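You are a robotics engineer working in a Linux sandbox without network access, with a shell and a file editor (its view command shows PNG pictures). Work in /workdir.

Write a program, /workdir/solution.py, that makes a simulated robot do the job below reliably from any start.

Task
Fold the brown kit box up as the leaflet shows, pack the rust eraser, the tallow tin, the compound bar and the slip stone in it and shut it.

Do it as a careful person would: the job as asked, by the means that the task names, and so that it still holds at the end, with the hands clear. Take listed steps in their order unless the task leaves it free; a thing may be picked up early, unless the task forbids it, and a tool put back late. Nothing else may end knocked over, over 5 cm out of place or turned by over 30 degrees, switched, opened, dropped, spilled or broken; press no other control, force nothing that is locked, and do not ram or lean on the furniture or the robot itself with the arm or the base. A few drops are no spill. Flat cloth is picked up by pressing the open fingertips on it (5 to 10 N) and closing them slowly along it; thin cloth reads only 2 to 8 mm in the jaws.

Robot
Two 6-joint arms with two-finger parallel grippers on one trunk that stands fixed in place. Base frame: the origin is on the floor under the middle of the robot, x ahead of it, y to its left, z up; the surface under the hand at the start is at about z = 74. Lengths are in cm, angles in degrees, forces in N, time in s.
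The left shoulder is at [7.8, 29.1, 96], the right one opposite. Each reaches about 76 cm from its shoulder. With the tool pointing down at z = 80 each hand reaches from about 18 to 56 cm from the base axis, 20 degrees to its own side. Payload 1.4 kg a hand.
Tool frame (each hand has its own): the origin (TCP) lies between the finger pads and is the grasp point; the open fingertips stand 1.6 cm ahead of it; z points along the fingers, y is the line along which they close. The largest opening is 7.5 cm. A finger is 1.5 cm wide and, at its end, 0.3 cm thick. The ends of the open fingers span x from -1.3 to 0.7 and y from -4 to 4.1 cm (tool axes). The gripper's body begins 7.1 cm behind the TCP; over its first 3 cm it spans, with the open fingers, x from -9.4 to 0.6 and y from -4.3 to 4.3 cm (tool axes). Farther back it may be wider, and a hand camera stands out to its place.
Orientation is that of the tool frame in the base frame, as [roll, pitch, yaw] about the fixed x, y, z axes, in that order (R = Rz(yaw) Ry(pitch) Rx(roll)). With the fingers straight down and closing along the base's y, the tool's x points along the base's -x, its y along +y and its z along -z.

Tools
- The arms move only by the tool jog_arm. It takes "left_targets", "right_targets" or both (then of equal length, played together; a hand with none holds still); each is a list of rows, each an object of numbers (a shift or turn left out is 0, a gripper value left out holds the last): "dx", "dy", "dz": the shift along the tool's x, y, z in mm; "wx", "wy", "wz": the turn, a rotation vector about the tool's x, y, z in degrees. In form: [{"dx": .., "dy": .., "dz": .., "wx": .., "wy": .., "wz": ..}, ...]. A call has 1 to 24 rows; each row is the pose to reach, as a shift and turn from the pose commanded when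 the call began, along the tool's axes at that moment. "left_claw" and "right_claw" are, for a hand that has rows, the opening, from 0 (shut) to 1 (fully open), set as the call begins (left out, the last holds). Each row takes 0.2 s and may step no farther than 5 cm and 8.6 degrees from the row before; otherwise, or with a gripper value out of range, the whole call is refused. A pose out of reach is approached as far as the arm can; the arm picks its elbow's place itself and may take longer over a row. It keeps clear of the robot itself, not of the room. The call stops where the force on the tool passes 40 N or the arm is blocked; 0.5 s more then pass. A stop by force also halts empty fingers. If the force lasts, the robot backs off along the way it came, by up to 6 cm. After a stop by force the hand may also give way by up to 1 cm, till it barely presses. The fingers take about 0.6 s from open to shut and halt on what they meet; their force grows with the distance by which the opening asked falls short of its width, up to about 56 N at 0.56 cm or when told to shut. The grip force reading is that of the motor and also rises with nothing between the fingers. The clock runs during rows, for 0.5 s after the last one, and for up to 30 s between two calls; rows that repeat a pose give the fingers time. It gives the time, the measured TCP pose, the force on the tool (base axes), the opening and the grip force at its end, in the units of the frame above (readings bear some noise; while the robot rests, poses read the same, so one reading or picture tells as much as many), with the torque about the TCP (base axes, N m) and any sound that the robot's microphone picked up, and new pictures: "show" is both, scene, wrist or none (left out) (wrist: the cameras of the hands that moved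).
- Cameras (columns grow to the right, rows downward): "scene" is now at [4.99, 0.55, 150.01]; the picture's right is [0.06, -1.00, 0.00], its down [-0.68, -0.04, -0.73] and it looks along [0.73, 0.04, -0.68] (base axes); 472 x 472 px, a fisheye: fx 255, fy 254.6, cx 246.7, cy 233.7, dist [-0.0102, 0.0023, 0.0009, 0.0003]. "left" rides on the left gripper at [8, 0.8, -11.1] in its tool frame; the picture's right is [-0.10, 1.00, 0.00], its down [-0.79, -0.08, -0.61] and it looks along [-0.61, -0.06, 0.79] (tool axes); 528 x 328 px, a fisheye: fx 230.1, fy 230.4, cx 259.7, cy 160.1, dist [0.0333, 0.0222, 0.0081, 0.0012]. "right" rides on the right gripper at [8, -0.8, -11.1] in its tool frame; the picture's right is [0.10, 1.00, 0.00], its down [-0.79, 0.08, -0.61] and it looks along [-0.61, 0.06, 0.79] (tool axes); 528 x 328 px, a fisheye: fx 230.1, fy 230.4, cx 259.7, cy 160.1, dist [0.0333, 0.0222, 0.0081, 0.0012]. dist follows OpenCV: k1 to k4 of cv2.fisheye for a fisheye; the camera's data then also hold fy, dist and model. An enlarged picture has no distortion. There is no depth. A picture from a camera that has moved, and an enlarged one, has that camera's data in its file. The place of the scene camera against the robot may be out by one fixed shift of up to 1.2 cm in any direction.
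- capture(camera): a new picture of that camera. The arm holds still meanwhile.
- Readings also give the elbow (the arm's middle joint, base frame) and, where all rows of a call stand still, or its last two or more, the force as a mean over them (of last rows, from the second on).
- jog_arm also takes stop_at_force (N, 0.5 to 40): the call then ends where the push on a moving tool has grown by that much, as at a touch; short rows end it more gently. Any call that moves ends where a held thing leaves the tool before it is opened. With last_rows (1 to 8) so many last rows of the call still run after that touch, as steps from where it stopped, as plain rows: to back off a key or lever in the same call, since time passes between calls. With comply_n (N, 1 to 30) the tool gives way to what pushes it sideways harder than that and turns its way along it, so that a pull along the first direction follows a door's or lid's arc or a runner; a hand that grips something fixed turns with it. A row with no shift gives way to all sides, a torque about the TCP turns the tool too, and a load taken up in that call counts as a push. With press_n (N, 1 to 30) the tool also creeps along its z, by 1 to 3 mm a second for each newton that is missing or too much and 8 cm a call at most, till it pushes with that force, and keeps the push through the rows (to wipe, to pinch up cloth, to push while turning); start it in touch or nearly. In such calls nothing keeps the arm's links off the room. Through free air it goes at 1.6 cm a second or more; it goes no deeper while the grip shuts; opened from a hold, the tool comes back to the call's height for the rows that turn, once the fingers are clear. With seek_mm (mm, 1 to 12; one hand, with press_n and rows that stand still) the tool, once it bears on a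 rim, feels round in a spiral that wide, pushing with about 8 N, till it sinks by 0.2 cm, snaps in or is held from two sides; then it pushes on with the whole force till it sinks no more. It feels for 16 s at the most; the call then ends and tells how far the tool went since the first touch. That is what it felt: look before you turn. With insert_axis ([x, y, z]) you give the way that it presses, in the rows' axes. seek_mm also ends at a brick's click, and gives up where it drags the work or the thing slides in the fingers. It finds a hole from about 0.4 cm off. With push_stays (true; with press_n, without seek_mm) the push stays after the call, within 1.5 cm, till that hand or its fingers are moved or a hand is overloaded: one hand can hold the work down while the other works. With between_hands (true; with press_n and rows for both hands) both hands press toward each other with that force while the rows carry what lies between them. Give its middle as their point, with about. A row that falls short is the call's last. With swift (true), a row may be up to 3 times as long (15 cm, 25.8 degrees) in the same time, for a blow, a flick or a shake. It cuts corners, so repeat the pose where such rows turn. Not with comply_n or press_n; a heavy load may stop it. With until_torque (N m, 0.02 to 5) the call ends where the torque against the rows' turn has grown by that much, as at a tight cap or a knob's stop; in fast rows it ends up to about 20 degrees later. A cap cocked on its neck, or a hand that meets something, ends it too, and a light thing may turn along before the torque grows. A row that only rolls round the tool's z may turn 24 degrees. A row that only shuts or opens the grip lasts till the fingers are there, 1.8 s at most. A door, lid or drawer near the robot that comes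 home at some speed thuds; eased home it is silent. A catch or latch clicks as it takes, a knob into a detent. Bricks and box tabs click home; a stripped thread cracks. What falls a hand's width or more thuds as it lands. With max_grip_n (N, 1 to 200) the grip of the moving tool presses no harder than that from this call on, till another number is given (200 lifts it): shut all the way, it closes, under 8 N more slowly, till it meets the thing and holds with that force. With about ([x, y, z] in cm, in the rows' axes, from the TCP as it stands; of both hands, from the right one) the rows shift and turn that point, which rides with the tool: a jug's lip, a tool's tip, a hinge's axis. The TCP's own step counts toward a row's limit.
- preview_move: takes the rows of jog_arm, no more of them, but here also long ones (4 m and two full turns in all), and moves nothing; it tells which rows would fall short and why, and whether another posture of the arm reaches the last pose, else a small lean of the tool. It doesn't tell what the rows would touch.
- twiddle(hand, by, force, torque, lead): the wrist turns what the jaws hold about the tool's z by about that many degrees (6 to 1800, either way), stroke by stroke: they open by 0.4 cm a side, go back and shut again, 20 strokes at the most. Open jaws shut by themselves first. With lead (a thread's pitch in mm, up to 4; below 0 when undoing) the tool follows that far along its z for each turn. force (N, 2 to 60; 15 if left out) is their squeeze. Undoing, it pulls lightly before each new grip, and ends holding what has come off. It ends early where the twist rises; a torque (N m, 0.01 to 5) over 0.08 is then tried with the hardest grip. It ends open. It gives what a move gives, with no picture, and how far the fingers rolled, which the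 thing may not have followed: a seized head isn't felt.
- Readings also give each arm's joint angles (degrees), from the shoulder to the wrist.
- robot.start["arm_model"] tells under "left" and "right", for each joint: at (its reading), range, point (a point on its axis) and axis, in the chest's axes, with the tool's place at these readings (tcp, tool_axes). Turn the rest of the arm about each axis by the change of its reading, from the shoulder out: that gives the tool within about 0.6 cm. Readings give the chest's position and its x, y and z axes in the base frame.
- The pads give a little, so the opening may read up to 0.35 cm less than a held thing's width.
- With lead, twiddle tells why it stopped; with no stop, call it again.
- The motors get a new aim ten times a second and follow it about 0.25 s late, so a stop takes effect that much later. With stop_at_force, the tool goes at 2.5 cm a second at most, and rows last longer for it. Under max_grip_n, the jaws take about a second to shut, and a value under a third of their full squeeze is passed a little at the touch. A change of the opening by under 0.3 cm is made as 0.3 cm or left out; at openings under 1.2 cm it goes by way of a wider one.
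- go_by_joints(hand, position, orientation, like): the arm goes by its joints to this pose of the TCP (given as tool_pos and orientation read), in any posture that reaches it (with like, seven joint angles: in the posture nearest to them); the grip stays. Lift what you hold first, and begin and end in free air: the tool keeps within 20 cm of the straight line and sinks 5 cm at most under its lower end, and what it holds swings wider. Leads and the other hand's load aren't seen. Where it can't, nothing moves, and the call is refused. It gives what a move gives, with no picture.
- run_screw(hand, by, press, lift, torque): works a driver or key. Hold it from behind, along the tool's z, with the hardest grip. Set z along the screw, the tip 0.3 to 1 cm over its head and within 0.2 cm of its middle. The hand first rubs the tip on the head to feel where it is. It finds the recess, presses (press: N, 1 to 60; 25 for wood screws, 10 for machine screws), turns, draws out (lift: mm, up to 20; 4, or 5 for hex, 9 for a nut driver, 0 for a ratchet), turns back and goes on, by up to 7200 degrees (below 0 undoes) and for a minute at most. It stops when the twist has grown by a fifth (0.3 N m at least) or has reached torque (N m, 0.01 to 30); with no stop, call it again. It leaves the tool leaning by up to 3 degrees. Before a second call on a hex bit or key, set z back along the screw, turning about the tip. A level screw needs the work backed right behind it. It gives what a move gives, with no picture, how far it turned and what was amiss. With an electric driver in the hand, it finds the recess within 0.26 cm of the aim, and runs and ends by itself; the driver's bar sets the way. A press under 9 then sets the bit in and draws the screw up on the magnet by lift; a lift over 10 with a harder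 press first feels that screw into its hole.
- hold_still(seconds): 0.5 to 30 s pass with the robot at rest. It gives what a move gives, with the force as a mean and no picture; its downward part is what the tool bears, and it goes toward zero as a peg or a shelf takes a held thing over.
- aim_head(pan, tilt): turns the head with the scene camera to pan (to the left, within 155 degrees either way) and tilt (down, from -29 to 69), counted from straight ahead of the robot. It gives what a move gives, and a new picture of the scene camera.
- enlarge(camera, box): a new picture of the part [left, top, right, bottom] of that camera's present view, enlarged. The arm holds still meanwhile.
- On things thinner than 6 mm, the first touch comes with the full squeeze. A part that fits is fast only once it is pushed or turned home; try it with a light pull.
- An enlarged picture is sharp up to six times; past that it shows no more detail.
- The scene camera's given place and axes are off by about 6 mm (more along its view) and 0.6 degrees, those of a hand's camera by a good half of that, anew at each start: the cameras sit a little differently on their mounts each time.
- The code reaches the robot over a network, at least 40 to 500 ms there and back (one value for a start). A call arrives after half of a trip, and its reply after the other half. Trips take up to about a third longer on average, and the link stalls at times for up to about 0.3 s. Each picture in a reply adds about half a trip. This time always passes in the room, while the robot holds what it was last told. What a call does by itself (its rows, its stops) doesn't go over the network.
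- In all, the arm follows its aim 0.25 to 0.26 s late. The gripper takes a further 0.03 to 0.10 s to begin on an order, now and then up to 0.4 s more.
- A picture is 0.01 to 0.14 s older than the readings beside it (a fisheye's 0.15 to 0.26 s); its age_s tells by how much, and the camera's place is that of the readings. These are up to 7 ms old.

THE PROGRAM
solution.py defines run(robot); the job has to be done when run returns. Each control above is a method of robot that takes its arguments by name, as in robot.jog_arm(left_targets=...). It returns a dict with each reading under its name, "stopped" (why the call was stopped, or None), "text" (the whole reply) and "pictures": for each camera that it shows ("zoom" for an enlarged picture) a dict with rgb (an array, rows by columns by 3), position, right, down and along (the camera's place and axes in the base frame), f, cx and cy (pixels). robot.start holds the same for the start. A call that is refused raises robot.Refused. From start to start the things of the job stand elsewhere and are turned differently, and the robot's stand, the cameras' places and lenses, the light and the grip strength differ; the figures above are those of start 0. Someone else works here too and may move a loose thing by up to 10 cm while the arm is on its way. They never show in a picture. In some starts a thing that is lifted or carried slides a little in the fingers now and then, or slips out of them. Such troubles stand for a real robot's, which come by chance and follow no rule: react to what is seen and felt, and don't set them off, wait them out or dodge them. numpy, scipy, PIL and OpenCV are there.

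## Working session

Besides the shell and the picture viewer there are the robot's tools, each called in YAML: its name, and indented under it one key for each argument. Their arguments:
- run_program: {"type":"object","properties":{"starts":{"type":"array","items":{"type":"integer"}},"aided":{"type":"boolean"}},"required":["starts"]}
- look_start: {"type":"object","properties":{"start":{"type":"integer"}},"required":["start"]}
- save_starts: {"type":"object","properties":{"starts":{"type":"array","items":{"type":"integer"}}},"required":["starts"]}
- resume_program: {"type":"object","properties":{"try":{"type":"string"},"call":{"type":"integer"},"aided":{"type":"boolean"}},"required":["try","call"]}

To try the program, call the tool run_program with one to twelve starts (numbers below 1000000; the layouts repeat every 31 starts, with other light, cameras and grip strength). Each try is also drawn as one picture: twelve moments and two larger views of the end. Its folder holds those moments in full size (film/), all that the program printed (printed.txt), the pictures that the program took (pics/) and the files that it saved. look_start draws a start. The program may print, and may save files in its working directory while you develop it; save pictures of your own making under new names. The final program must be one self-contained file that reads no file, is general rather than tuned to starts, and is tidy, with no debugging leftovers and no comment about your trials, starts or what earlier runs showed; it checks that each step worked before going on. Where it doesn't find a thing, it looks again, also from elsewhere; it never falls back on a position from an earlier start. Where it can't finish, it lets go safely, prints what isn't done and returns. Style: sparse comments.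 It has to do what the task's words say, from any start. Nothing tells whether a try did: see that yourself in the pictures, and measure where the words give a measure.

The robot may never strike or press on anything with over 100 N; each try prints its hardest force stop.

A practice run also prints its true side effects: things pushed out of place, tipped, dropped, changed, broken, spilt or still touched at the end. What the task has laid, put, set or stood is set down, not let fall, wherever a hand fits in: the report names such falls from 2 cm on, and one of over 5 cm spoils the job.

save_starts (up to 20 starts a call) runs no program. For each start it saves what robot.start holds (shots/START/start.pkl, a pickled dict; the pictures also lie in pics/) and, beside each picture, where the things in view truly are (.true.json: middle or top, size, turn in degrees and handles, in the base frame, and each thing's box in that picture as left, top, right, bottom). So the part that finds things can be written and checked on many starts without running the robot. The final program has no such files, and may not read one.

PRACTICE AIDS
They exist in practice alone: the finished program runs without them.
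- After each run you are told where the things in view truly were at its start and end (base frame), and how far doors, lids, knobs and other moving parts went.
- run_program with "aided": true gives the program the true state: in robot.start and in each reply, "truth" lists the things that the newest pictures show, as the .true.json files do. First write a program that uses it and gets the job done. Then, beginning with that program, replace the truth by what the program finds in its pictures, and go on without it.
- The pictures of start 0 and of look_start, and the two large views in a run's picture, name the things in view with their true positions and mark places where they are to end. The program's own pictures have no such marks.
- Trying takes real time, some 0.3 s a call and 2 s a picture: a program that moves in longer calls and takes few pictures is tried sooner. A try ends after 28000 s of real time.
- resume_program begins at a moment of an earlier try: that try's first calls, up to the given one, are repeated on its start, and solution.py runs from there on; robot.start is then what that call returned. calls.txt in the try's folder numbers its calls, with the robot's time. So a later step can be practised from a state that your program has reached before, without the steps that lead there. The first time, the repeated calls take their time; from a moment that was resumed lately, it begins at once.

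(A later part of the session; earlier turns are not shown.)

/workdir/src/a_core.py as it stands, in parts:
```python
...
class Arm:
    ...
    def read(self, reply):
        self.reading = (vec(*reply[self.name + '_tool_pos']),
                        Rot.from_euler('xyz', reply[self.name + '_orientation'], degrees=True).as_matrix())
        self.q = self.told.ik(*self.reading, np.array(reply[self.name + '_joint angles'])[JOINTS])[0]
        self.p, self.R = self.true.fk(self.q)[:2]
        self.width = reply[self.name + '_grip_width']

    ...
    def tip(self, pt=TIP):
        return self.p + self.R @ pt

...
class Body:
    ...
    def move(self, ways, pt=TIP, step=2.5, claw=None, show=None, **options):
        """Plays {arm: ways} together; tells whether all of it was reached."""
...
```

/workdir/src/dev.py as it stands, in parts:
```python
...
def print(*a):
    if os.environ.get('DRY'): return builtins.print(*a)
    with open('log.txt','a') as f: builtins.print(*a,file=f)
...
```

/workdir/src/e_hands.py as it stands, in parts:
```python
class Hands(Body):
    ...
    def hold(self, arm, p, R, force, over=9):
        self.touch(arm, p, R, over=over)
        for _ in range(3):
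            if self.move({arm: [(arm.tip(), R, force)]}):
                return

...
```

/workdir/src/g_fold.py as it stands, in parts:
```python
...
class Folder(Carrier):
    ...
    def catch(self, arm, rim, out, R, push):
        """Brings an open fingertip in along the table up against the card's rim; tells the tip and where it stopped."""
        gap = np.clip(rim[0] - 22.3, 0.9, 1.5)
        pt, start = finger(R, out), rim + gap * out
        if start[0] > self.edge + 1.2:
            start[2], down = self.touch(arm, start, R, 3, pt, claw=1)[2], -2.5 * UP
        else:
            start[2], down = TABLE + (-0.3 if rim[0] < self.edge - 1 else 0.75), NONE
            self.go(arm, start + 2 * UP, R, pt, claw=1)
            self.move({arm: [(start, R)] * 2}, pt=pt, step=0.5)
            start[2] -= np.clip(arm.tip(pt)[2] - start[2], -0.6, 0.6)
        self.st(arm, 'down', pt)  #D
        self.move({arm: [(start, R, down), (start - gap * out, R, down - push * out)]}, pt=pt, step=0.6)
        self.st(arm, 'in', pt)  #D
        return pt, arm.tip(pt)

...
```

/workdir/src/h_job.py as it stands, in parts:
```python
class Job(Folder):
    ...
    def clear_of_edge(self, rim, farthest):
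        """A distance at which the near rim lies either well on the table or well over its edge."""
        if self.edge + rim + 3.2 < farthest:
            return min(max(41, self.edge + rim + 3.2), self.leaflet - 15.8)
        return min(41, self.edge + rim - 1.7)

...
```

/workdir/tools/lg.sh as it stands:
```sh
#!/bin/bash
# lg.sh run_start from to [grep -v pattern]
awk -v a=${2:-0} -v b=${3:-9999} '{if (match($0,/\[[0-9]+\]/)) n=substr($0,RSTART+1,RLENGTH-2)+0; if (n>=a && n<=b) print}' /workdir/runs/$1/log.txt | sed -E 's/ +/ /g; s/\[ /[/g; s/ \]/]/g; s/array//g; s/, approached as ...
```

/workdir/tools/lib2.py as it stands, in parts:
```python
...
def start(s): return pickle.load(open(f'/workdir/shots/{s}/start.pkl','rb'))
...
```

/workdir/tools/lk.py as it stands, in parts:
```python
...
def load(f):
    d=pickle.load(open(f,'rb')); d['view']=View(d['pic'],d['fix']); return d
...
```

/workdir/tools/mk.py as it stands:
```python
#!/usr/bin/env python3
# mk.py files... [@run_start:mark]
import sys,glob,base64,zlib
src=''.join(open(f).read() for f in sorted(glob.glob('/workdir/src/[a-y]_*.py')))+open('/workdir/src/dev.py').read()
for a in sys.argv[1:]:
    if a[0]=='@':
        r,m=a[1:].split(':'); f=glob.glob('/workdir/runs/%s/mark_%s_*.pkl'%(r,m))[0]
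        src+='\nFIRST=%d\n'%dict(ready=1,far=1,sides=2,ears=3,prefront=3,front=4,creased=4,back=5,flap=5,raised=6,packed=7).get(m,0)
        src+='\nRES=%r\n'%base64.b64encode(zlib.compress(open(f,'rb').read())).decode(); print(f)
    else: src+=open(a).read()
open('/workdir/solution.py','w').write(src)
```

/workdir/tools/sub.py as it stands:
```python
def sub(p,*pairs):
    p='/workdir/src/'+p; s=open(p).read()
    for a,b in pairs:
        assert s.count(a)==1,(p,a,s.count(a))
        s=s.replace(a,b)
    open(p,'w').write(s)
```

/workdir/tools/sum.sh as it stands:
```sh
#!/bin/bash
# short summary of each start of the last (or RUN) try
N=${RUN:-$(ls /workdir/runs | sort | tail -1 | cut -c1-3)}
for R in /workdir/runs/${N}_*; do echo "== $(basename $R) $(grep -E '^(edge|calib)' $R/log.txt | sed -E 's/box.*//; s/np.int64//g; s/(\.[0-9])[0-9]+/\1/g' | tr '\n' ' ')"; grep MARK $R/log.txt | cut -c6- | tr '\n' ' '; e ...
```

run_program:
  starts: [9,17,12,0,2,4]
  aided: true

```text
start 9: the program ran to its end; ended at 1293 s after 606 calls; force stops 0; side effects: none; picture: runs/078_start9/film.png
truly, at the start (base frame, cm): brown kit box middle [31.7, -7.1, 74.1], turned 14.0 degrees; rust eraser middle [46.3, 31.1, 75.0], turned -13.0 degrees; brown kit box inside top [31.6, -6.9, 74.3], turned 14.0 degrees; tallow tin middle [32.1, -34.6, 75.0], turned -33.0 degrees; compound bar middle [27.8, 35.5, 75.0], turned 81.0 degrees; slip stone middle [59.2, -34.8, 74.9], turned -169.0 degrees; brown kit box inner wall middle [35.8, -24.1, 74.1], turned to -0.0 degrees (shut 90.0, open 0.0); brown kit box wall top middle [35.1, -21.2, 74.1], turned to -0.0 degrees (shut 90.0, open 0.0); brown kit box front wall middle [34.4, -18.2, 74.1], turned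 to -0.0 degrees (shut 90.0, open 0.0); brown kit box right front ear middle [46.4, -15.1, 74.1], turned to -0.0 degrees (shut 90.0, open 0.0); brown kit box left front ear middle [22.3, -21.0, 74.1], turned to -0.0 degrees (shut 90.0, open 0.0); brown kit box lid middle [26.4, 14.6, 74.1], turned to -0.0 degrees (shut 90.0, open 0.0); brown kit box back wall middle [29.0, 4.0, 74.1], turned to -0.0 degrees (shut 90.0, open 0.0); brown kit box left lid wing middle [15.3, 12.3, 74.1], turned to 0.0 degrees (shut 90.0, open 0.0); brown kit box left back ear middle [17.0, 0.9, 74.1], turned to 0.0 degrees (shut 90.0, open 0.0); brown kit box right side middle [43.7, -4.1, 74.1], turned to 0.0 degrees (shut 90.0, open 0.0)
truly, at the end (base frame, cm): brown kit box middle [40.2, -4.8, 74.1], turned 1.0 degrees; brown kit box wall top middle [40.3, -13.1, 79.7], turned to 81.5 degrees (shut 90.0, open 0.0); brown kit box front wall middle [40.3, -13.4, 76.9], turned to 89.5 degrees (shut 90.0, open 0.0); brown kit box inner wall middle [40.3, -12.7, 77.0], turned to 97.7 degrees (shut 90.0, open 0.0); brown kit box lid flap middle [40.3, -12.3, 76.7], turned to 85.4 degrees (shut 90.0, open 0.0); brown kit box left side middle [30.5, -4.9, 76.9], turned to 89.7 degrees (shut 90.0, open 0.0); brown kit box left lid wing middle [31.2, -4.4, 77.2], turned to 94.4 degrees (shut 90.0, open 0.0); brown kit box lid middle [40.2, -4.1, 79.3], turned to 94.5 degrees (shut 90.0, open 0.0); brown kit box left back ear middle [33.4, 3.5, 76.9], turned to 89.5 degrees (shut 90.0, open 0.0); brown kit box back wall middle [40.1, 4.0, 76.9], turned to 87.9 degrees (shut 90.0, open 0.0); post cap middle [42.1, 70.0, 74.8], turned -90.0 degrees; brown kit box right lid wing middle [49.1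, -4.2, 77.2], turned to 96.9 degrees (shut 90.0, open 0.0); brown kit box right side middle [49.9, -4.7, 76.9], turned to 89.7 degrees (shut 90.0, open 0.0); light puck middle [48.5, 70.0, 75.4], turned -90.0 degrees
truly, parts that move: brown kit box inner wall turns from 90 (shut) to 0 (open) degrees: -0 at the start, -0 to 108.4 on the way, 97.7 at the end; brown kit box wall top turns from 90 (shut) to 0 (open) degrees: -0 at the start, -0 to 97.4 on the way, 81.5 at the end; brown kit box front wall turns from 90 (shut) to 0 (open) degrees: -0 at the start, -0.2 to 90.6 on the way, 89.5 at the end; brown kit box right front ear turns from 90 (shut) to 0 (open) degrees: -0 at the start, -27.9 to 164.3 on the way, 89.6 at the end; brown kit box left front ear turns from 90 (shut) to 0 (open) degrees: -0 at the start, -60.5 to 168.1 on the way, 89.6 at the end; brown kit box lid turns from 90 (shut) to 0 (open) degrees: -0 at the start, -0.6 to 94.5 on the way, 94.5 at the end; brown kit box back wall turns from 90 (shut) to 0 (open) degrees: -0 at the start, -3 to 90.5 on the way, 87.9 at the end; brown kit box left lid wing turns from 90 (shut) to 0 (open) degrees: 0 at the start, 0 to 164.4 on the way, 94.4 at the end

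start 17: the program ran to its end; ended at 1143 s after 581 calls; force stops 0; side effects: none; picture: runs/078_start17/film.png
truly, at the start (base frame, cm): brown kit box middle [34.8, -7.3, 74.1], turned -23.0 degrees; rust eraser middle [26.0, 37.6, 75.0], turned 39.0 degrees; brown kit box inside top [34.8, -7.1, 74.3], turned -23.0 degrees; tallow tin middle [27.3, -38.6, 75.0], turned -131.0 degrees; compound bar middle [29.9, 24.7, 75.2], turned 160.0 degrees; slip stone middle [46.6, -40.8, 74.9], turned -89.0 degrees; brown kit box right front ear middle [41.9, -22.4, 74.1], turned to 0.0 degrees (shut 90.0, open 0.0); brown kit box wall top middle [29.2, -20.7, 74.1], turned to 0.0 degrees (shut 90.0, open 0.0); brown kit box front wall middle [30.4, -17.8, 74.1], turned to -0.0 degrees (shut 90.0, open 0.0); brown kit box inner wall middle [28.0, -23.5, 74.1], turned to 0.0 degrees (shut 90.0, open 0.0); brown kit box left back ear middle [27.6, 7.9, 74.1], turned to 0.0 degrees (shut 90.0, open 0.0); brown kit box right side middle [46.2, -12.0, 74.1], turned to -0.0 degrees (shut 90.0, open 0.0); brown kit box left side middle [23.3, -2.5, 74.1], turned to -0.0 degrees (shut 90.0, open 0.0); brown kit box left lid wing middle [33.0, 18.0, 74.1], turned to -0.0 degrees (shut 90.0, open 0.0); brown kit box left front ear middle [19.0, -12.9, 74.1], turned to -0.0 degrees (shut 90.0, open 0.0); brown kit box back wall middle [39.1, 3.3, 74.1], turned to 0.0 degrees (shut 90.0, open 0.0)
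truly, at the end (base frame, cm): brown kit box middle [39.6, -5.5, 74.1], turned -1.0 degrees; brown kit box wall top middle [39.5, -13.9, 79.7], turned to 81.0 degrees (shut 90.0, open 0.0); brown kit box front wall middle [39.5, -14.2, 76.9], turned to 89.6 degrees (shut 90.0, open 0.0); brown kit box inner wall middle [39.5, -13.5, 77.0], turned to 98.2 degrees (shut 90.0, open 0.0); brown kit box lid flap middle [39.5, -13.0, 76.7], turned to 85.4 degrees (shut 90.0, open 0.0); brown kit box left side middle [29.9, -5.4, 76.9], turned to 89.7 degrees (shut 90.0, open 0.0); brown kit box left lid wing middle [30.6, -5.0, 77.2], turned to 95.2 degrees (shut 90.0, open 0.0); brown kit box lid middle [39.6, -4.8, 79.3], turned to 94.4 degrees (shut 90.0, open 0.0); post cap middle [42.1, 65.0, 74.8], turned -90.0 degrees; light puck middle [48.5, 65.0, 75.4], turned -90.0 degrees; brown kit box left back ear middle [32.9, 2.9, 76.9], turned to 89.9 degrees (shut 90.0, open 0.0); brown kit box back wall middle [39.6, 3.2, 76.9], turned to 87.9 degrees (shut 90.0, open 0.0); brown kit box right lid wing middle [48.5, -5.2, 77.2], turned to 97.4 degrees (shut 90.0, open 0.0); brown kit box right side middle [49.2, -5.6, 76.9], turned to 89.7 degrees (shut 90.0, open 0.0)
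truly, parts that move: brown kit box right front ear turns from 90 (shut) to 0 (open) degrees: 0 at the start, -19.7 to 165.2 on the way, 89.6 at the end; brown kit box wall top turns from 90 (shut) to 0 (open) degrees: 0 at the start, 0 to 97.5 on the way, 81 at the end; brown kit box front wall turns from 90 (shut) to 0 (open) degrees: -0 at the start, -0.1 to 90.8 on the way, 89.6 at the end; brown kit box inner wall turns from 90 (shut) to 0 (open) degrees: 0 at the start, 0 to 107.9 on the way, 98.2 at the end; brown kit box left back ear turns from 90 (shut) to 0 (open) degrees: 0 at the start, -32.2 to 167.1 on the way, 89.9 at the end; brown kit box right side turns from 90 (shut) to 0 (open) degrees: -0 at the start, -0 to 143.4 on the way, 89.7 at the end; brown kit box left side turns from 90 (shut) to 0 (open) degrees: -0 at the start, -0 to 147.9 on the way, 89.7 at the end; brown kit box left lid wing turns from 90 (shut) to 0 (open) degrees: -0 at the start, -0 to 168 on the way, 95.2 at the end

start 12: the program ran to its end; ended at 971 s after 472 calls; force stops 0; side effects: none; picture: runs/078_start12/film.png
truly, at the start (base frame, cm): brown kit box middle [51.8, 4.2, 74.2], turned 171.0 degrees; rust eraser middle [36.6, 40.9, 75.0], turned 73.0 degrees; brown kit box inside top [51.8, 4.0, 74.3], turned 171.0 degrees; tallow tin middle [55.4, -41.4, 75.0], turned -77.0 degrees; compound bar middle [34.0, 24.1, 75.0], turned 109.0 degrees; slip stone middle [44.2, -34.2, 74.9], turned 109.0 degrees; brown kit box right lid wing middle [37.0, -16.3, 74.2], turned to -0.0 degrees (shut 90.0, open 0.0); brown kit box right back ear middle [37.8, -4.9, 74.2], turned to -0.0 degrees (shut 90.0, open 0.0); brown kit box lid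 middle [48.2, -17.8, 74.2], turned to 0.1 degrees (shut 90.0, open 0.0); brown kit box back wall middle [50.0, -7.1, 74.2], turned to -0.1 degrees (shut 90.0, open 0.0); brown kit box right side middle [39.6, 6.2, 74.2], turned to -0.0 degrees (shut 90.0, open 0.0); brown kit box lid flap middle [46.5, -28.1, 74.1], turned to -0.0 degrees (shut 90.0, open 0.0); brown kit box right front ear middle [41.4, 17.3, 74.2], turned to 0.0 degrees (shut 90.0, open 0.0); brown kit box left lid wing middle [59.3, -20.0, 74.2], turned to -0.0 degrees (shut 90.0, open 0.0); brown kit box left back ear middle [62.2, -8.9, 74.2], turned to -0.0 degrees (shut 90.0, open 0.0); brown kit box front wall middle [53.7, 15.5, 74.2], turned to 0.0 degrees (shut 90.0, open 0.0)
truly, at the end (base frame, cm): brown kit box middle [40.9, 6.8, 74.1], turned -179.0 degrees; rust eraser middle [36.6, 40.9, 75.0], turned 73.0 degrees; brown kit box inside top [40.9, 6.6, 74.3], turned -179.0 degrees; tallow tin middle [55.4, -41.4, 75.0], turned -77.0 degrees; compound bar middle [45.5, 31.5, 75.0], turned -166.0 degrees; slip stone middle [44.0, -39.9, 74.9], turned 165.0 degrees; brown kit box lid flap middle [41.3, -23.0, 85.7], turned to 8.5 degrees (shut 90.0, open 0.0); brown kit box right lid wing middle [29.8, -14.4, 80.7], turned to 0.0 degrees (shut 90.0, open 0.0); brown kit box lid middle [41.1, -14.0, 80.5], turned to -0.5 degrees (shut 90.0, open 0.0); brown kit box wall top middle [40.8, 15.1, 79.7], turned to 80.6 degrees (shut 90.0, open 0.0); brown kit box front wall middle [40.8, 15.5, 76.9], turned to 89.6 degrees (shut 90.0, open 0.0); brown kit box inner wall middle [40.8, 14.8, 77.1], turned to 98.5 degrees (shut 90.0, open 0.0); brown kit box left lid wing middle [50.0,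 -13.2, 82.6], turned to 97.8 degrees (shut 90.0, open 0.0); brown kit box right side middle [31.2, 6.7, 76.9], turned to 88.7 degrees (shut 90.0, open 0.0); brown kit box back wall middle [41.0, -4.3, 75.5], turned to 28.1 degrees (shut 90.0, open 0.0); brown kit box right back ear middle [34.2, -1.6, 77.0], turned to 90.3 degrees (shut 90.0, open 0.0)
truly, parts that move: brown kit box right lid wing turns from 90 (shut) to 0 (open) degrees: -0 at the start, -0 to 1.4 on the way, 0 at the end; brown kit box right back ear turns from 90 (shut) to 0 (open) degrees: -0 at the start, -32.1 to 167.1 on the way, 90.3 at the end; brown kit box lid turns from 90 (shut) to 0 (open) degrees: 0.1 at the start, -0.7 to 4.7 on the way, -0.5 at the end; brown kit box back wall turns from 90 (shut) to 0 (open) degrees: -0.1 at the start, -4.1 to 90.4 on the way, 28.1 at the end; brown kit box right side turns from 90 (shut) to 0 (open) degrees: -0 at the start, -0 to 147.9 on the way, 88.7 at the end; brown kit box lid flap turns from 90 (shut) to 0 (open) degrees: -0 at the start, -0.1 to 31.2 on the way, 8.5 at the end; brown kit box right front ear turns from 90 (shut) to 0 (open) degrees: 0 at the start, -32.2 to 167.5 on the way, 89.6 at the end; brown kit box left lid wing turns from 90 (shut) to 0 (open) degrees: -0 at the start, -0 to 170.6 on the way, 97.8 at the end

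start 0: the program ran to its end; ended at 1239 s after 528 calls; force stops 0; side effects: none; picture: runs/078_start0/film.png
truly, at the start (base frame, cm): brown kit box middle [46.4, 2.5, 74.1], turned -3.0 degrees; rust eraser middle [40.8, 32.9, 75.3], turned -51.0 degrees; brown kit box inside top [46.5, 2.7, 74.3], turned -3.0 degrees; tallow tin middle [44.9, -46.7, 75.0], turned -155.0 degrees; compound bar middle [56.7, 34.5, 75.3], turned 19.0 degrees; slip stone middle [48.6, -35.4, 74.9], turned -125.0 degrees; brown kit box left front ear middle [33.4, -8.0, 74.1], turned to 0.0 degrees (shut 90.0, open 0.0); brown kit box left back ear middle [34.7, 14.4, 74.1], turned to 0.0 degrees (shut 90.0, open 0.0); brown kit box inner wall middle [45.5, -15.0, 74.1], turned to 0.0 degrees (shut 90.0, open 0.0); brown kit box wall top middle [45.6, -12.0, 74.1], turned to 0.0 degrees (shut 90.0, open 0.0); brown kit box front wall middle [45.8, -8.9, 74.1], turned to -0.0 degrees (shut 90.0, open 0.0); brown kit box left side middle [34.0, 3.2, 74.1], turned to 0.0 degrees (shut 90.0, open 0.0); brown kit box left lid wing middle [36.4, 25.8, 74.1], turned to 0.0 degrees (shut 90.0, open 0.0); brown kit box back wall middle [47.1, 13.9, 74.1], turned to 0.0 degrees (shut 90.0, open 0.0); brown kit box lid middle [47.7, 24.8, 74.1], turned to -0.0 degrees (shut 90.0, open 0.0); brown kit box right front ear middle [58.2, -9.4, 74.1], turned to -0.0 degrees (shut 90.0, open 0.0)
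truly, at the end (base frame, cm): brown kit box middle [39.8, -4.8, 74.1], turned -3.0 degrees; rust eraser middle [32.7, 43.2, 75.0], turned 29.0 degrees; brown kit box inside top [39.8, -4.6, 74.3], turned -3.0 degrees; tallow tin middle [44.9, -46.7, 75.0], turned -155.0 degrees; compound bar middle [49.2, 46.7, 75.0], turned 23.0 degrees; slip stone middle [48.6, -35.4, 74.9], turned -125.0 degrees; brown kit box lid flap middle [41.4, 24.7, 86.2], turned to 9.2 degrees (shut 90.0, open 0.0); brown kit box left lid wing middle [29.6, 16.7, 81.0], turned to 0.3 degrees (shut 90.0, open 0.0); brown kit box lid middle [40.9, 15.8, 80.8], turned to -0.7 degrees (shut 90.0, open 0.0); brown kit box wall top middle [39.4, -13.1, 79.7], turned to 80.9 degrees (shut 90.0, open 0.0); brown kit box front wall middle [39.3, -13.5, 76.9], turned to 89.6 degrees (shut 90.0, open 0.0); brown kit box inner wall middle [39.4, -12.8, 77.0], turned to 98.2 degrees (shut 90.0, open 0.0); brown kit box right lid wing middle [49.7, 14.6, 82.8], turned to 100.2 degrees (shut 90.0, open 0.0); brown kit box left side middle [30.1, -4.3, 76.9], turned to 88.8 degrees (shut 90.0, open 0.0); brown kit box left back ear middle [33.5, 3.8, 77.0], turned to 91.1 degrees (shut 90.0, open 0.0); brown kit box back wall middle [40.4, 6.2, 75.5], turned to 29.6 degrees (shut 90.0, open 0.0)
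truly, parts that move: brown kit box left front ear turns from 90 (shut) to 0 (open) degrees: 0 at the start, -43.1 to 168.1 on the way, 89.6 at the end; brown kit box left back ear turns from 90 (shut) to 0 (open) degrees: 0 at the start, -43.1 to 168 on the way, 91.1 at the end; brown kit box inner wall turns from 90 (shut) to 0 (open) degrees: 0 at the start, 0 to 109.4 on the way, 98.2 at the end; brown kit box wall top turns from 90 (shut) to 0 (open) degrees: 0 at the start, 0 to 97.4 on the way, 80.9 at the end; brown kit box front wall turns from 90 (shut) to 0 (open) degrees: -0 at the start, -0 to 91.4 on the way, 89.6 at the end; brown kit box left side turns from 90 (shut) to 0 (open) degrees: 0 at the start, -1.2 to 150.6 on the way, 88.8 at the end; brown kit box left lid wing turns from 90 (shut) to 0 (open) degrees: 0 at the start, 0 to 1.4 on the way, 0.3 at the end; brown kit box back wall turns from 90 (shut) to 0 (open) degrees: 0 at the start, -2.3 to 90.5 on the way, 29.6 at the end

start 2: the program ran to its end; ended at 1189 s after 543 calls; force stops 0; side effects: none; picture: runs/078_start2/film.png
truly, at the start (base frame, cm): brown kit box middle [40.7, -2.7, 74.1], turned -10.0 degrees; rust eraser middle [31.3, 44.6, 75.0], turned 45.0 degrees; brown kit box inside top [40.7, -2.5, 74.3], turned -10.0 degrees; tallow tin middle [30.7, -45.3, 75.0], turned -44.0 degrees; compound bar middle [46.0, 32.9, 75.2], turned -159.0 degrees; slip stone middle [33.9, -32.8, 74.9], turned -9.0 degrees; brown kit box left back ear middle [30.4, 10.5, 74.1], turned to 0.0 degrees (shut 90.0, open 0.0); brown kit box left front ear middle [26.6, -11.7, 74.1], turned to 0.0 degrees (shut 90.0, open 0.0); brown kit box front wall middle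 [38.8, -14.0, 74.1], turned to -0.0 degrees (shut 90.0, open 0.0); brown kit box wall top middle [38.2, -17.0, 74.1], turned to 0.0 degrees (shut 90.0, open 0.0); brown kit box left lid wing middle [33.4, 21.6, 74.2], turned to 0.0 degrees (shut 90.0, open 0.0); brown kit box inner wall middle [37.7, -20.0, 74.1], turned to 0.0 degrees (shut 90.0, open 0.0); brown kit box left side middle [28.5, -0.6, 74.1], turned to 0.0 degrees (shut 90.0, open 0.0); brown kit box back wall middle [42.7, 8.6, 74.1], turned to -0.0 degrees (shut 90.0, open 0.0); brown kit box lid middle [44.5, 19.3, 74.2], turned to 0.0 degrees (shut 90.0, open 0.0); brown kit box right front ear middle [51.0, -15.9, 74.1], turned to -0.0 degrees (shut 90.0, open 0.0)
truly, at the end (base frame, cm): brown kit box middle [40.3, -7.1, 74.1], turned 0.0 degrees; brown kit box wall top middle [40.2, -15.5, 79.7], turned to 81.7 degrees (shut 90.0, open 0.0); brown kit box front wall middle [40.2, -15.8, 76.9], turned to 89.5 degrees (shut 90.0, open 0.0); brown kit box inner wall middle [40.3, -15.1, 77.0], turned to 97.5 degrees (shut 90.0, open 0.0); brown kit box lid flap middle [40.3, -14.6, 76.7], turned to 85.4 degrees (shut 90.0, open 0.0); brown kit box left side middle [30.6, -7.1, 76.9], turned to 89.7 degrees (shut 90.0, open 0.0); brown kit box left lid wing middle [31.3, -6.6, 77.2], turned to 95.1 degrees (shut 90.0, open 0.0); brown kit box lid middle [40.3, -6.4, 79.3], turned to 94.5 degrees (shut 90.0, open 0.0); brown kit box left back ear middle [33.6, 1.3, 76.9], turned to 89.5 degrees (shut 90.0, open 0.0); brown kit box back wall middle [40.3, 1.6, 76.9], turned to 87.9 degrees (shut 90.0, open 0.0); brown kit box right lid wing middle [49.3, -6.7, 77.2], turned to 95.9 degrees (shut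 90.0, open 0.0); brown kit box right side middle [50.0, -7.2, 76.9], turned to 89.7 degrees (shut 90.0, open 0.0)
truly, parts that move: brown kit box left back ear turns from 90 (shut) to 0 (open) degrees: 0 at the start, -55.6 to 168.2 on the way, 89.5 at the end; brown kit box left front ear turns from 90 (shut) to 0 (open) degrees: 0 at the start, -55.6 to 169.9 on the way, 89.6 at the end; brown kit box front wall turns from 90 (shut) to 0 (open) degrees: -0 at the start, -0 to 90.6 on the way, 89.5 at the end; brown kit box wall top turns from 90 (shut) to 0 (open) degrees: 0 at the start, 0 to 98 on the way, 81.7 at the end; brown kit box left lid wing turns from 90 (shut) to 0 (open) degrees: 0 at the start, 0 to 166.9 on the way, 95.1 at the end; brown kit box inner wall turns from 90 (shut) to 0 (open) degrees: 0 at the start, 0 to 107.8 on the way, 97.5 at the end; brown kit box left side turns from 90 (shut) to 0 (open) degrees: 0 at the start, 0 to 154.1 on the way, 89.7 at the end; brown kit box back wall turns from 90 (shut) to 0 (open) degrees: -0 at the start, -2.8 to 90.5 on the way, 87.9 at the end

start 4: the program ran to its end; ended at 922 s after 460 calls; force stops 0; side effects: none; picture: runs/078_start4/film.png
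truly, at the start (base frame, cm): brown kit box middle [44.6, 3.7, 74.1], turned -17.0 degrees; rust eraser middle [47.0, 43.9, 75.0], turned 30.0 degrees; brown kit box inside top [44.7, 3.9, 74.3], turned -17.0 degrees; tallow tin middle [57.3, -43.2, 75.0], turned 57.0 degrees; compound bar middle [32.5, 38.0, 75.0], turned 74.0 degrees; slip stone middle [34.4, -35.3, 74.9], turned -86.0 degrees; brown kit box left front ear middle [29.5, -3.5, 74.1], turned to -0.0 degrees (shut 90.0, open 0.0); brown kit box inner wall middle [39.5, -13.1, 74.1], turned to -0.0 degrees (shut 90.0, open 0.0); brown kit box wall top middle [40.4, -10.2, 74.1], turned to -0.0 degrees (shut 90.0, open 0.0); brown kit box front wall middle [41.3, -7.2, 74.1], turned to -0.0 degrees (shut 90.0, open 0.0); brown kit box left side middle [32.7, 7.3, 74.1], turned to 0.0 degrees (shut 90.0, open 0.0); brown kit box left back ear middle [36.0, 18.1, 74.1], turned to 0.0 degrees (shut 90.0, open 0.0); brown kit box right front ear middle [53.2, -10.7, 74.1], turned to -0.0 degrees (shut 90.0, open 0.0); brown kit box back wall middle [48.0, 14.6, 74.1], turned to -0.0 degrees (shut 90.0, open 0.0); brown kit box left lid wing middle [40.4, 28.7, 74.1], turned to 0.0 degrees (shut 90.0, open 0.0); brown kit box right side middle [56.5, 0.1, 74.1], turned to 0.0 degrees (shut 90.0, open 0.0)
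truly, at the end (base frame, cm): brown kit box middle [40.3, -6.2, 74.1], turned 0.0 degrees; rust eraser middle [45.2, 48.6, 75.0], turned 26.0 degrees; brown kit box inside top [40.3, -6.1, 74.3], turned 0.0 degrees; tallow tin middle [57.3, -43.2, 75.0], turned 57.0 degrees; compound bar middle [32.5, 38.0, 75.0], turned 74.0 degrees; slip stone middle [34.4, -35.3, 74.9], turned -86.0 degrees; brown kit box lid flap middle [40.4, 23.5, 85.9], turned to 9.5 degrees (shut 90.0, open 0.0); brown kit box left lid wing middle [29.0, 14.8, 80.8], turned to 0.6 degrees (shut 90.0, open 0.0); brown kit box wall top middle [40.2, -14.6, 79.7], turned to 80.4 degrees (shut 90.0, open 0.0); brown kit box lid middle [40.4, 14.5, 80.6], turned to -0.5 degrees (shut 90.0, open 0.0); brown kit box front wall middle [40.2, -14.9, 76.9], turned to 89.6 degrees (shut 90.0, open 0.0); brown kit box inner wall middle [40.3, -14.2, 77.1], turned to 98.7 degrees (shut 90.0, open 0.0); brown kit box right lid wing middle [49.3, 13.7, 82.7], turned to 98.7 degrees (shut 90.0, open 0.0); brown kit box left side middle [30.6, -6.2, 76.9], turned to 88.7 degrees (shut 90.0, open 0.0); brown kit box back wall middle [40.3, 4.9, 75.5], turned to 28.6 degrees (shut 90.0, open 0.0); brown kit box left back ear middle [33.6, 2.1, 77.0], turned to 90.2 degrees (shut 90.0, open 0.0)
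truly, parts that move: brown kit box left front ear turns from 90 (shut) to 0 (open) degrees: -0 at the start, -47.7 to 168.8 on the way, 89.6 at the end; brown kit box inner wall turns from 90 (shut) to 0 (open) degrees: -0 at the start, -0 to 109.4 on the way, 98.7 at the end; brown kit box wall top turns from 90 (shut) to 0 (open) degrees: -0 at the start, -0 to 98.3 on the way, 80.4 at the end; brown kit box front wall turns from 90 (shut) to 0 (open) degrees: -0 at the start, -0.1 to 90.6 on the way, 89.6 at the end; brown kit box left side turns from 90 (shut) to 0 (open) degrees: 0 at the start, -1.3 to 151.8 on the way, 88.7 at the end; brown kit box left back ear turns from 90 (shut) to 0 (open) degrees: 0 at the start, -47.7 to 167.6 on the way, 90.2 at the end; brown kit box right front ear turns from 90 (shut) to 0 (open) degrees: -0 at the start, -35 to 166.5 on the way, 89.6 at the end; brown kit box back wall turns from 90 (shut) to 0 (open) degrees: -0 at the start, -4 to 90.5 on the way, 28.6 at the end
```

```bash
cd /workdir && tools/sum.sh 6; for s in 12 0 4; do echo "-- $s"; n=$(grep "MARK back" runs/078_start$s/log.txt | awk '{print $3}'); tools/lg.sh 078_start$s $((n+20)) $((n+62)) | head -24; done
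```

```text
== 078_start0 edge 28.0 leaflet 67.0  calibration [(7), (7)] calibration [(7), (6)] 
room 39 ready 65 far 110 sides 159 ears 236 prefront 250 front 309 creased 398 back 417 
  [269] stopped in row 3 (right hand): the held thing left the tool; the commanded pose is now the
  SOUND 306 click, click
Stopped: the wing does not stay folded. Not done: the wings and the flap, packing, shutting the lid.
== 078_start12 edge 26.5 leaflet 69.0  calibration [(7), (7)] calibration [(7), (7)] 
room 39 ready 69 far 112 sides 172 ears 248 prefront 262 front 303 creased 343 back 362 
  [285] stopped in row 3 (left hand): the held thing left the tool; the commanded pose is now the 
  SOUND 295 click, click
Stopped: the wing does not stay folded. Not done: the wings and the flap, packing, shutting the lid.
== 078_start17 edge 20.0 leaflet 57.5  calibration [(7), (7)] calibration [(7), (7)] 
room 28 ready 78 far 137 sides 187 ears 275 prefront 289 front 330 creased 372 back 391 flap 465 raised 479 packed 551 
  [312] stopped in row 5 (right hand): the held thing left the tool; the commanded pose is now the
  SOUND 322 click, click
  [488]  left: row 4 (row 4: the arm would meet the robot's body; short by 0.6 cm and 0.0 degrees)
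The box is folded, packed and shut.
== 078_start2 edge 23.0 leaflet 63.5  calibration [(7), (7)] calibration [(7), (6)] 
room 39 ready 64 far 109 sides 155 ears 231 prefront 245 front 288 creased 354 back 373 flap 444 raised 458 packed 513 
  [266] stopped in row 2 (right hand): the held thing left the tool; the commanded pose is now the
  [268] stopped in row 2 (right hand): the held thing left the tool; the commanded pose is now the
  SOUND 280 click, click
The box is folded, packed and shut.
== 078_start4 edge 28.0 leaflet 73.0  calibration [(7), (7)] calibration [(7), (6)] 
room 28 ready 60 far 105 sides 160 ears 236 prefront 250 front 293 creased 333 back 352 
  [273] stopped in row 4 (right hand): the held thing left the tool; the commanded pose is now the
  SOUND 285 click, click
Stopped: the wing does not stay folded. Not done: the wings and the flap, packing, shutting the lid.
== 078_start9 edge 20.0 leaflet 58.0  calibration [(5), (6)] calibration [(7), (7)] 
room 41 ready 75 far 158 sides 209 ears 299 prefront 313 front 362 creased 416 back 435 flap 508 raised 522 packed 576 
  [78] stopped in row 3 (left hand): the arm was blocked (hand on something outside); the command
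  [79] stopped in row 4 (left hand): the arm was blocked (hand on something outside); the command
  [80] stopped in row 4 (left hand): the arm was blocked (hand on something outside); the command
  [340] stopped in row 3 (right hand): the held thing left the tool; the commanded pose is now the
  [342] stopped in row 2 (right hand): the held thing left the tool; the commanded pose is now the
  [344] stopped in row 3 (right hand): the held thing left the tool; the commanded pose is now the
-- 12
[388] look (39.5 6.0 1) q=0.99 wing+=97: wing+ 98 | 41.0 6.6 -179 
[391] hold l at [2.9 18 0.3] off [-0.3 -0.1 -0.2] F [-2.1 0.1 -12.3] w 0.0
[392] lid held: | 41.0 5.7 -179 tilt 26
[394] down r at [-15.2 25.2 0.9] off [-0.1 0.2 0.1] F [0.4 -2.1 -3.4] w 7.45
[395] in r at [-14 25.3 0.6] off [-0.5 0.3 -0.1] F [4.1 -1.4 -1.6] w 7.49
[397] lift: | 41.0 5.7 -179 tilt 26
[397] 60 r at [-6.9 24.4 5] off [4.8 -0.6 1.7] F [0.6 -0.9 -1] w 7.45
[400] over: | 41.0 5.7 -179 tilt 26
[400] over r at [-5.8 25.4 1.1] off [0.3 0.4 -0.2] F [0.4 -0.6 -1.5] w 7.45
[409] look (39.5 6.0 1) q=0.99 wing-=0: | 41.0 6.7 -179 
[412] hold l at [2.8 17.9 0.3] off [-0.3 -0.2 -0.3] F [-2.3 0.1 -12.4] w 0.0
[413] lid held: | 41.0 5.7 -179 tilt 26
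[415] down r at [-15.1 25.2 0.9] off [-0 0.2 0.2] F [0.6 -2.3 -3.7] w 7.45
[416] in r at [-14 25.2 0.5] off [-0.5 0.2 -0.1] F [4.3 -1.1 -0.8] w 7.49
[418] lift: | 41.0 5.7 -179 tilt 26
[418] 60 r at [-6.8 24.4 5] off [4.9 -0.6 1.7] F [0.4 -0.4 -0.4] w 7.45
[421] over: | 41.0 5.7 -179 tilt 26
[421] over r at [-5.8 25.5 1] off [0.2 0.5 -0.4] F [0.3 -0.6 -1.2] w 7.45
-- 0
[445] look (40.2 -6.1 -3) q=0.99 wing+=98: wing+ 100 | 39.9 -4.8 -3 
[448] hold r at [2.5 18 0.3] off [-0.4 -0 -0.3] F [-2.1 -0.3 -11.7] w 0.0
[449] lid held: | 39.9 -3.7 -3 tilt 28
[451] down l at [-15 25.2 0.7] off [0 0.2 -0.1] F [0.1 -0.8 -0.2] w 7.47
[452] in l at [-10.1 25.2 1.4] off [3.5 0.2 0.6] F [0.5 -0.6 -0.5] w 7.47
[456] over: | 39.9 -3.7 -3 tilt 28
[456] over l at [-5.6 25.5 1] off [0.3 0.5 -0.4] F [0.1 -0.6 -0.8] w 7.47
[465] look (40.2 -6.1 -3) q=0.99 wing-=1: back 30 | 39.8 -4.8 -3 
[468] hold r at [2.6 18.1 0.3] off [-0.4 -0.1 -0.3] F [-2.1 -0.4 -11.9] w 0.0
[469] lid held: back 27 | 39.9 -3.7 -3 tilt 27
[471] down l at [-15 25.2 0.7] off [0.1 0.2 -0] F [0.2 -1 -0.1] w 7.47
[472] in l at [-13.9 25.3 0.7] off [-0.4 0.3 -0.1] F [4.1 -0.9 -0.6] w 7.5
[474] lift: | 39.9 -3.7 -3 tilt 27
[474] 60 l at [-6.6 24.9 4.7] off [5 -0.1 1.3] F [0.1 -0.4 0.7] w 7.47
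[477] over: | 39.9 -3.7 -3 tilt 27
[477] over l at [-5.8 25.6 0.9] off [0.2 0.6 -0.4] F [-0 -0.8 -1.1] w 7.47
-- 4
[378] look (40.6 -6.1 -1) q=0.99 wing+=98: wing+ 99 | 40.3 -6.2 0 
[381] hold r at [2.8 17.9 0.5] off [-0.3 -0.2 -0.2] F [-2 0.3 -12] w 0.0
[382] lid held: | 40.3 -5.2 0 tilt 27
[384] down l at [-15 25.3 1] off [0.1 0.3 0.2] F [0.4 -3.2 -5] w 7.49
[385] in l at [-9.8 25 1.5] off [3.7 0 1] F [1.1 -2 -3.6] w 7.49
[389] over: | 40.3 -5.2 0 tilt 27
[389] over l at [-5.8 25.6 1] off [0.1 0.6 -0.3] F [0.1 -1.4 -2.5] w 7.49
[398] look (40.6 -6.1 -1) q=0.99 wing-=0: back 29 | 40.3 -6.2 0 
[401] hold r at [2.9 18 0.5] off [-0.4 -0.1 -0.2] F [-2.2 -0.1 -12.2] w 0.0
[402] lid held: back 26 | 40.3 -5.2 0 tilt 26
[404] down l at [-14.9 25.3 1] off [0.1 0.3 0.2] F [0.4 -3.2 -5.2] w 7.49
[405] in l at [-9.9 25.1 1.5] off [3.6 0.1 1] F [1 -2.3 -4.1] w 7.49
[409] over: | 40.3 -5.2 0 tilt 26
[409] over l at [-5.6 25.7 1.1] off [0.3 0.7 -0.2] F [0.4 -1.6 -2.8] w 7.49
```

```bash
cd /workdir && tools/lg.sh 078_start9 60 160 | cut -c1-130 | head -50; grep -A8 "^78\b\|^ *78 " runs/078_start9/calls.txt | cut -c1-200 | head
```

```text
[60] look (39.8 -6.1 5) q=0.99 : | 39.4 -5.4 6 
[68] look (40.9 -6.0 3) q=0.99 : | 40.5 -5.3 3 
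calibration [np.int64(7), np.int64(7)]
MARK ready 75
 [78] stopped in row 3 (left hand): the arm was blocked (hand on something outside); the command
 [79] stopped in row 4 (left hand): the arm was blocked (hand on something outside); the command
 [80] stopped in row 4 (left hand): the arm was blocked (hand on something outside); the command
[80] hold l at [11.1 2 1.2] off [0 -0 -0] F [0 -0 0] w 0.0
[82] down r at [-16.7 1 0.7] off [-0 -0.1 0.2] F [0.2 2.5 -7.5] w 7.5
[83] in r at [-12.3 1.4 1.2] off [2.9 0.3 0.6] F [1.1 0.3 -1.7] w 7.5
[85] lift: | 42.2 -5.1 4 
[85] top r at [-3.3 1.1 16.7] off [3.7 -0.3 0.2] F [-0.4 -0.2 -0.4] w 7.5
[90] look (42.6 -5.9 4) q=0.99 side+=0: | 42.2 -5.1 4 
[102] look (41.3 -6.0 2) q=0.99 : | 40.8 -5.2 3 
[105] hold l at [10.7 2.9 0.8] off [-0.2 0.3 -0.2] F [-1.2 -1 -9] w 0.0
[107] down r at [-16.7 1.7 0.7] off [-0 -0.2 0.2] F [0.3 3.1 -8.3] w 7.5
[108] in r at [-14.9 1.5 0.7] off [0.2 -0.4 0] F [4.5 1.9 -5.4] w 7.5
[110] lift: side- 6, side+ 36, back 11, wing+ 4 | 43.1 -5.3 4 tilt 36
[110] top r at [-9.4 1.1 15.7] off [0.3 -0.3 -0.3] F [5 0.3 -2.1] w 7.5
[115] look (41.6 -6.2 3) q=0.99 side+=8: side- 1, wing+ 1, back 0 | 41.2 -5.4 4 
[127] look (39.4 -6.1 2) q=0.99 : | 38.9 -5.3 2 
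[130] hold l at [-3.3 5.3 0.6] off [0.2 0.5 -0.2] F [3 -1.3 -15.9] w 0.0
[132] down r at [16.4 -3.7 0.7] off [0 -0.2 0.2] F [0.6 0.6 -3.7] w 7.5
[133] in r at [14.9 -3.8 0.6] off [-0 -0.3 -0] F [-3.9 0.5 -2.8] w 7.5
[135] lift: side+ 60 | 38.9 -5.3 2 
[135] 60 r at [12.4 -3.8 4.4] off [0.3 -0.3 0.3] F [-4.7 0.8 1.7] w 7.5
[153] over: side+ 145, ear+- -22, ear++ -22 | 38.8 -5.3 2 
[153] over r at [6.2 -3.7 2.5] off [0.2 -0.2 0.2] F [-5.4 0.6 -13.7] w 7.5
[158] look (39.3 -6.1 2) q=0.99 side+=90: ear+- -13 | 38.8 -5.3 2 
MARK far 158
78 167.8 s jog_arm
79 169.8 s jog_arm
80 171.9 s jog_arm
81 173.9 s jog_arm
82 176.3 s jog_arm
83 178.2 s jog_arm
84 182.2 s jog_arm
85 182.5 s capture
86 185.4 s hold_still
```

```bash
cd /workdir && grep -c "was blocked" runs/0[67]*/log.txt | grep -v ":0"; for r in runs/078_* runs/07[01]_*; do echo "$(basename $r) $(grep -m1 ' hold ' $r/log.txt | sed -E 's/ +/ /g')"; done; grep -h "blocked" runs/078_start9/printed.txt | head -3; python3 - <<'E'
import pickle,glob
for s in (9,17,0):
    d=pickle.load(open('shots/%d/start.pkl'%s,'rb'))
    print(s,d['arm_model']['left'].keys(), d['chest position'])
E
```

```text
runs/068_start23/log.txt:2
runs/071_start9/log.txt:6
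runs/078_start9/log.txt:3
078_start0 [68] hold l at [10.8 2.5 0.7] off [-0.3 0.1 -0.2] F [ -2.2 -0. -10.5] w 0.0
078_start12 [72] hold r at [10.8 2.3 0.8] off [-0.4 0. -0.3] F [ -2.2 0.2 -10.1] w 0.0
078_start17 [88] hold l at [10.8 2.4 0.6] off [-0.3 0.2 -0.3] F [ -2.4 -0. -10.5] w 0.0
078_start2 [67] hold l at [10.8 2.5 0.8] off [-0.3 0.1 -0.2] F [ -2. -0.3 -10.5] w 0.0
078_start4 [63] hold l at [10.9 2.3 0.9] off [-0.3 0.2 -0.2] F [ -1.9 -0.4 -10.6] w 0.0
078_start9 [80] hold l at [11.1 2. 1.2] off [ 0. -0. -0.] F [ 0. -0. 0.] w 0.0
070_start13 [73] hold l at [10.7 2.4 0.8] off [-0.4 -0. -0.2] F [ -2.1 0.2 -10.6] w 0.0
070_start23 [57] hold l at [11. 2.2 0.9] off [-0.3 0.1 -0.2] F [ -2.1 -0.1 -10.6] w 0.0
070_start24 [68] hold l at [11. 2.1 0.7] off [-0.4 -0. -0.3] F [ -2.2 0.3 -10.4] w 0.0
070_start25 [60] hold l at [10.9 2.7 0.7] off [-0.3 0.1 -0.2] F [ -1.9 0. -10.6] w 0.0
070_start3 [42] hold r at [10.8 2.3 0.8] off [-0.3 0.1 -0.2] F [ -2.2 0. -10.5] w 0.0
071_start10 [76] hold l at [10.7 2.4 0.5] off [-0.4 0. -0.3] F [ -1.8 -0.1 -10. ] w 0.0
071_start12 [60] hold r at [10.9 2.4 0.7] off [-0.5 -0.1 -0.3] F [-2. 0.1 -9.9] w 0.0
071_start17 
071_start26 [58] hold l at [10.9 2.7 0.5] off [-0.3 0.2 -0.3] F [ -2.4 0. -10.5] w 0.0
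071_start28 [77] hold l at [10.7 2.4 0.7] off [-0.3 0.1 -0.2] F [ -2.1 -0.1 -10.3] w 0.0
071_start9 [60] hold l at [11.2 2.5 1.2] off [-0. 0. 0.] F [-0. 0. -0.] w 0.0
9 dict_keys(['at', 'range', 'point', 'axis', 'slides', 'tcp', 'tool_axes']) [0.0, 0.02, 96.02]
17 dict_keys(['at', 'range', 'point', 'axis', 'slides', 'tcp', 'tool_axes']) [0.0, 0.01, 96.01]
0 dict_keys(['at', 'range', 'point', 'axis', 'slides', 'tcp', 'tool_axes']) [0.01, -0.02, 95.98]
```

```bash
cd /workdir && python3 - <<'E'
exec(open('tools/sub.py').read())
sub('e_hands.py',("""        for _ in range(3):
            if self.move({arm: [(arm.tip(), R, force)]}):""","""        for _ in range(5):
            if self.move({arm: [(arm.tip(), R, force)]}):"""))
sub('g_fold.py',("rim[0] < self.edge - 1 else 0.75","rim[0] < self.edge - 0.1 else 0.75"))
sub('h_job.py',("return min(41, self.edge + rim - 1.7)","return min(41, self.edge + rim - 2.4)"))
E
python3 tools/mk.py
```

```text
(no output)
```

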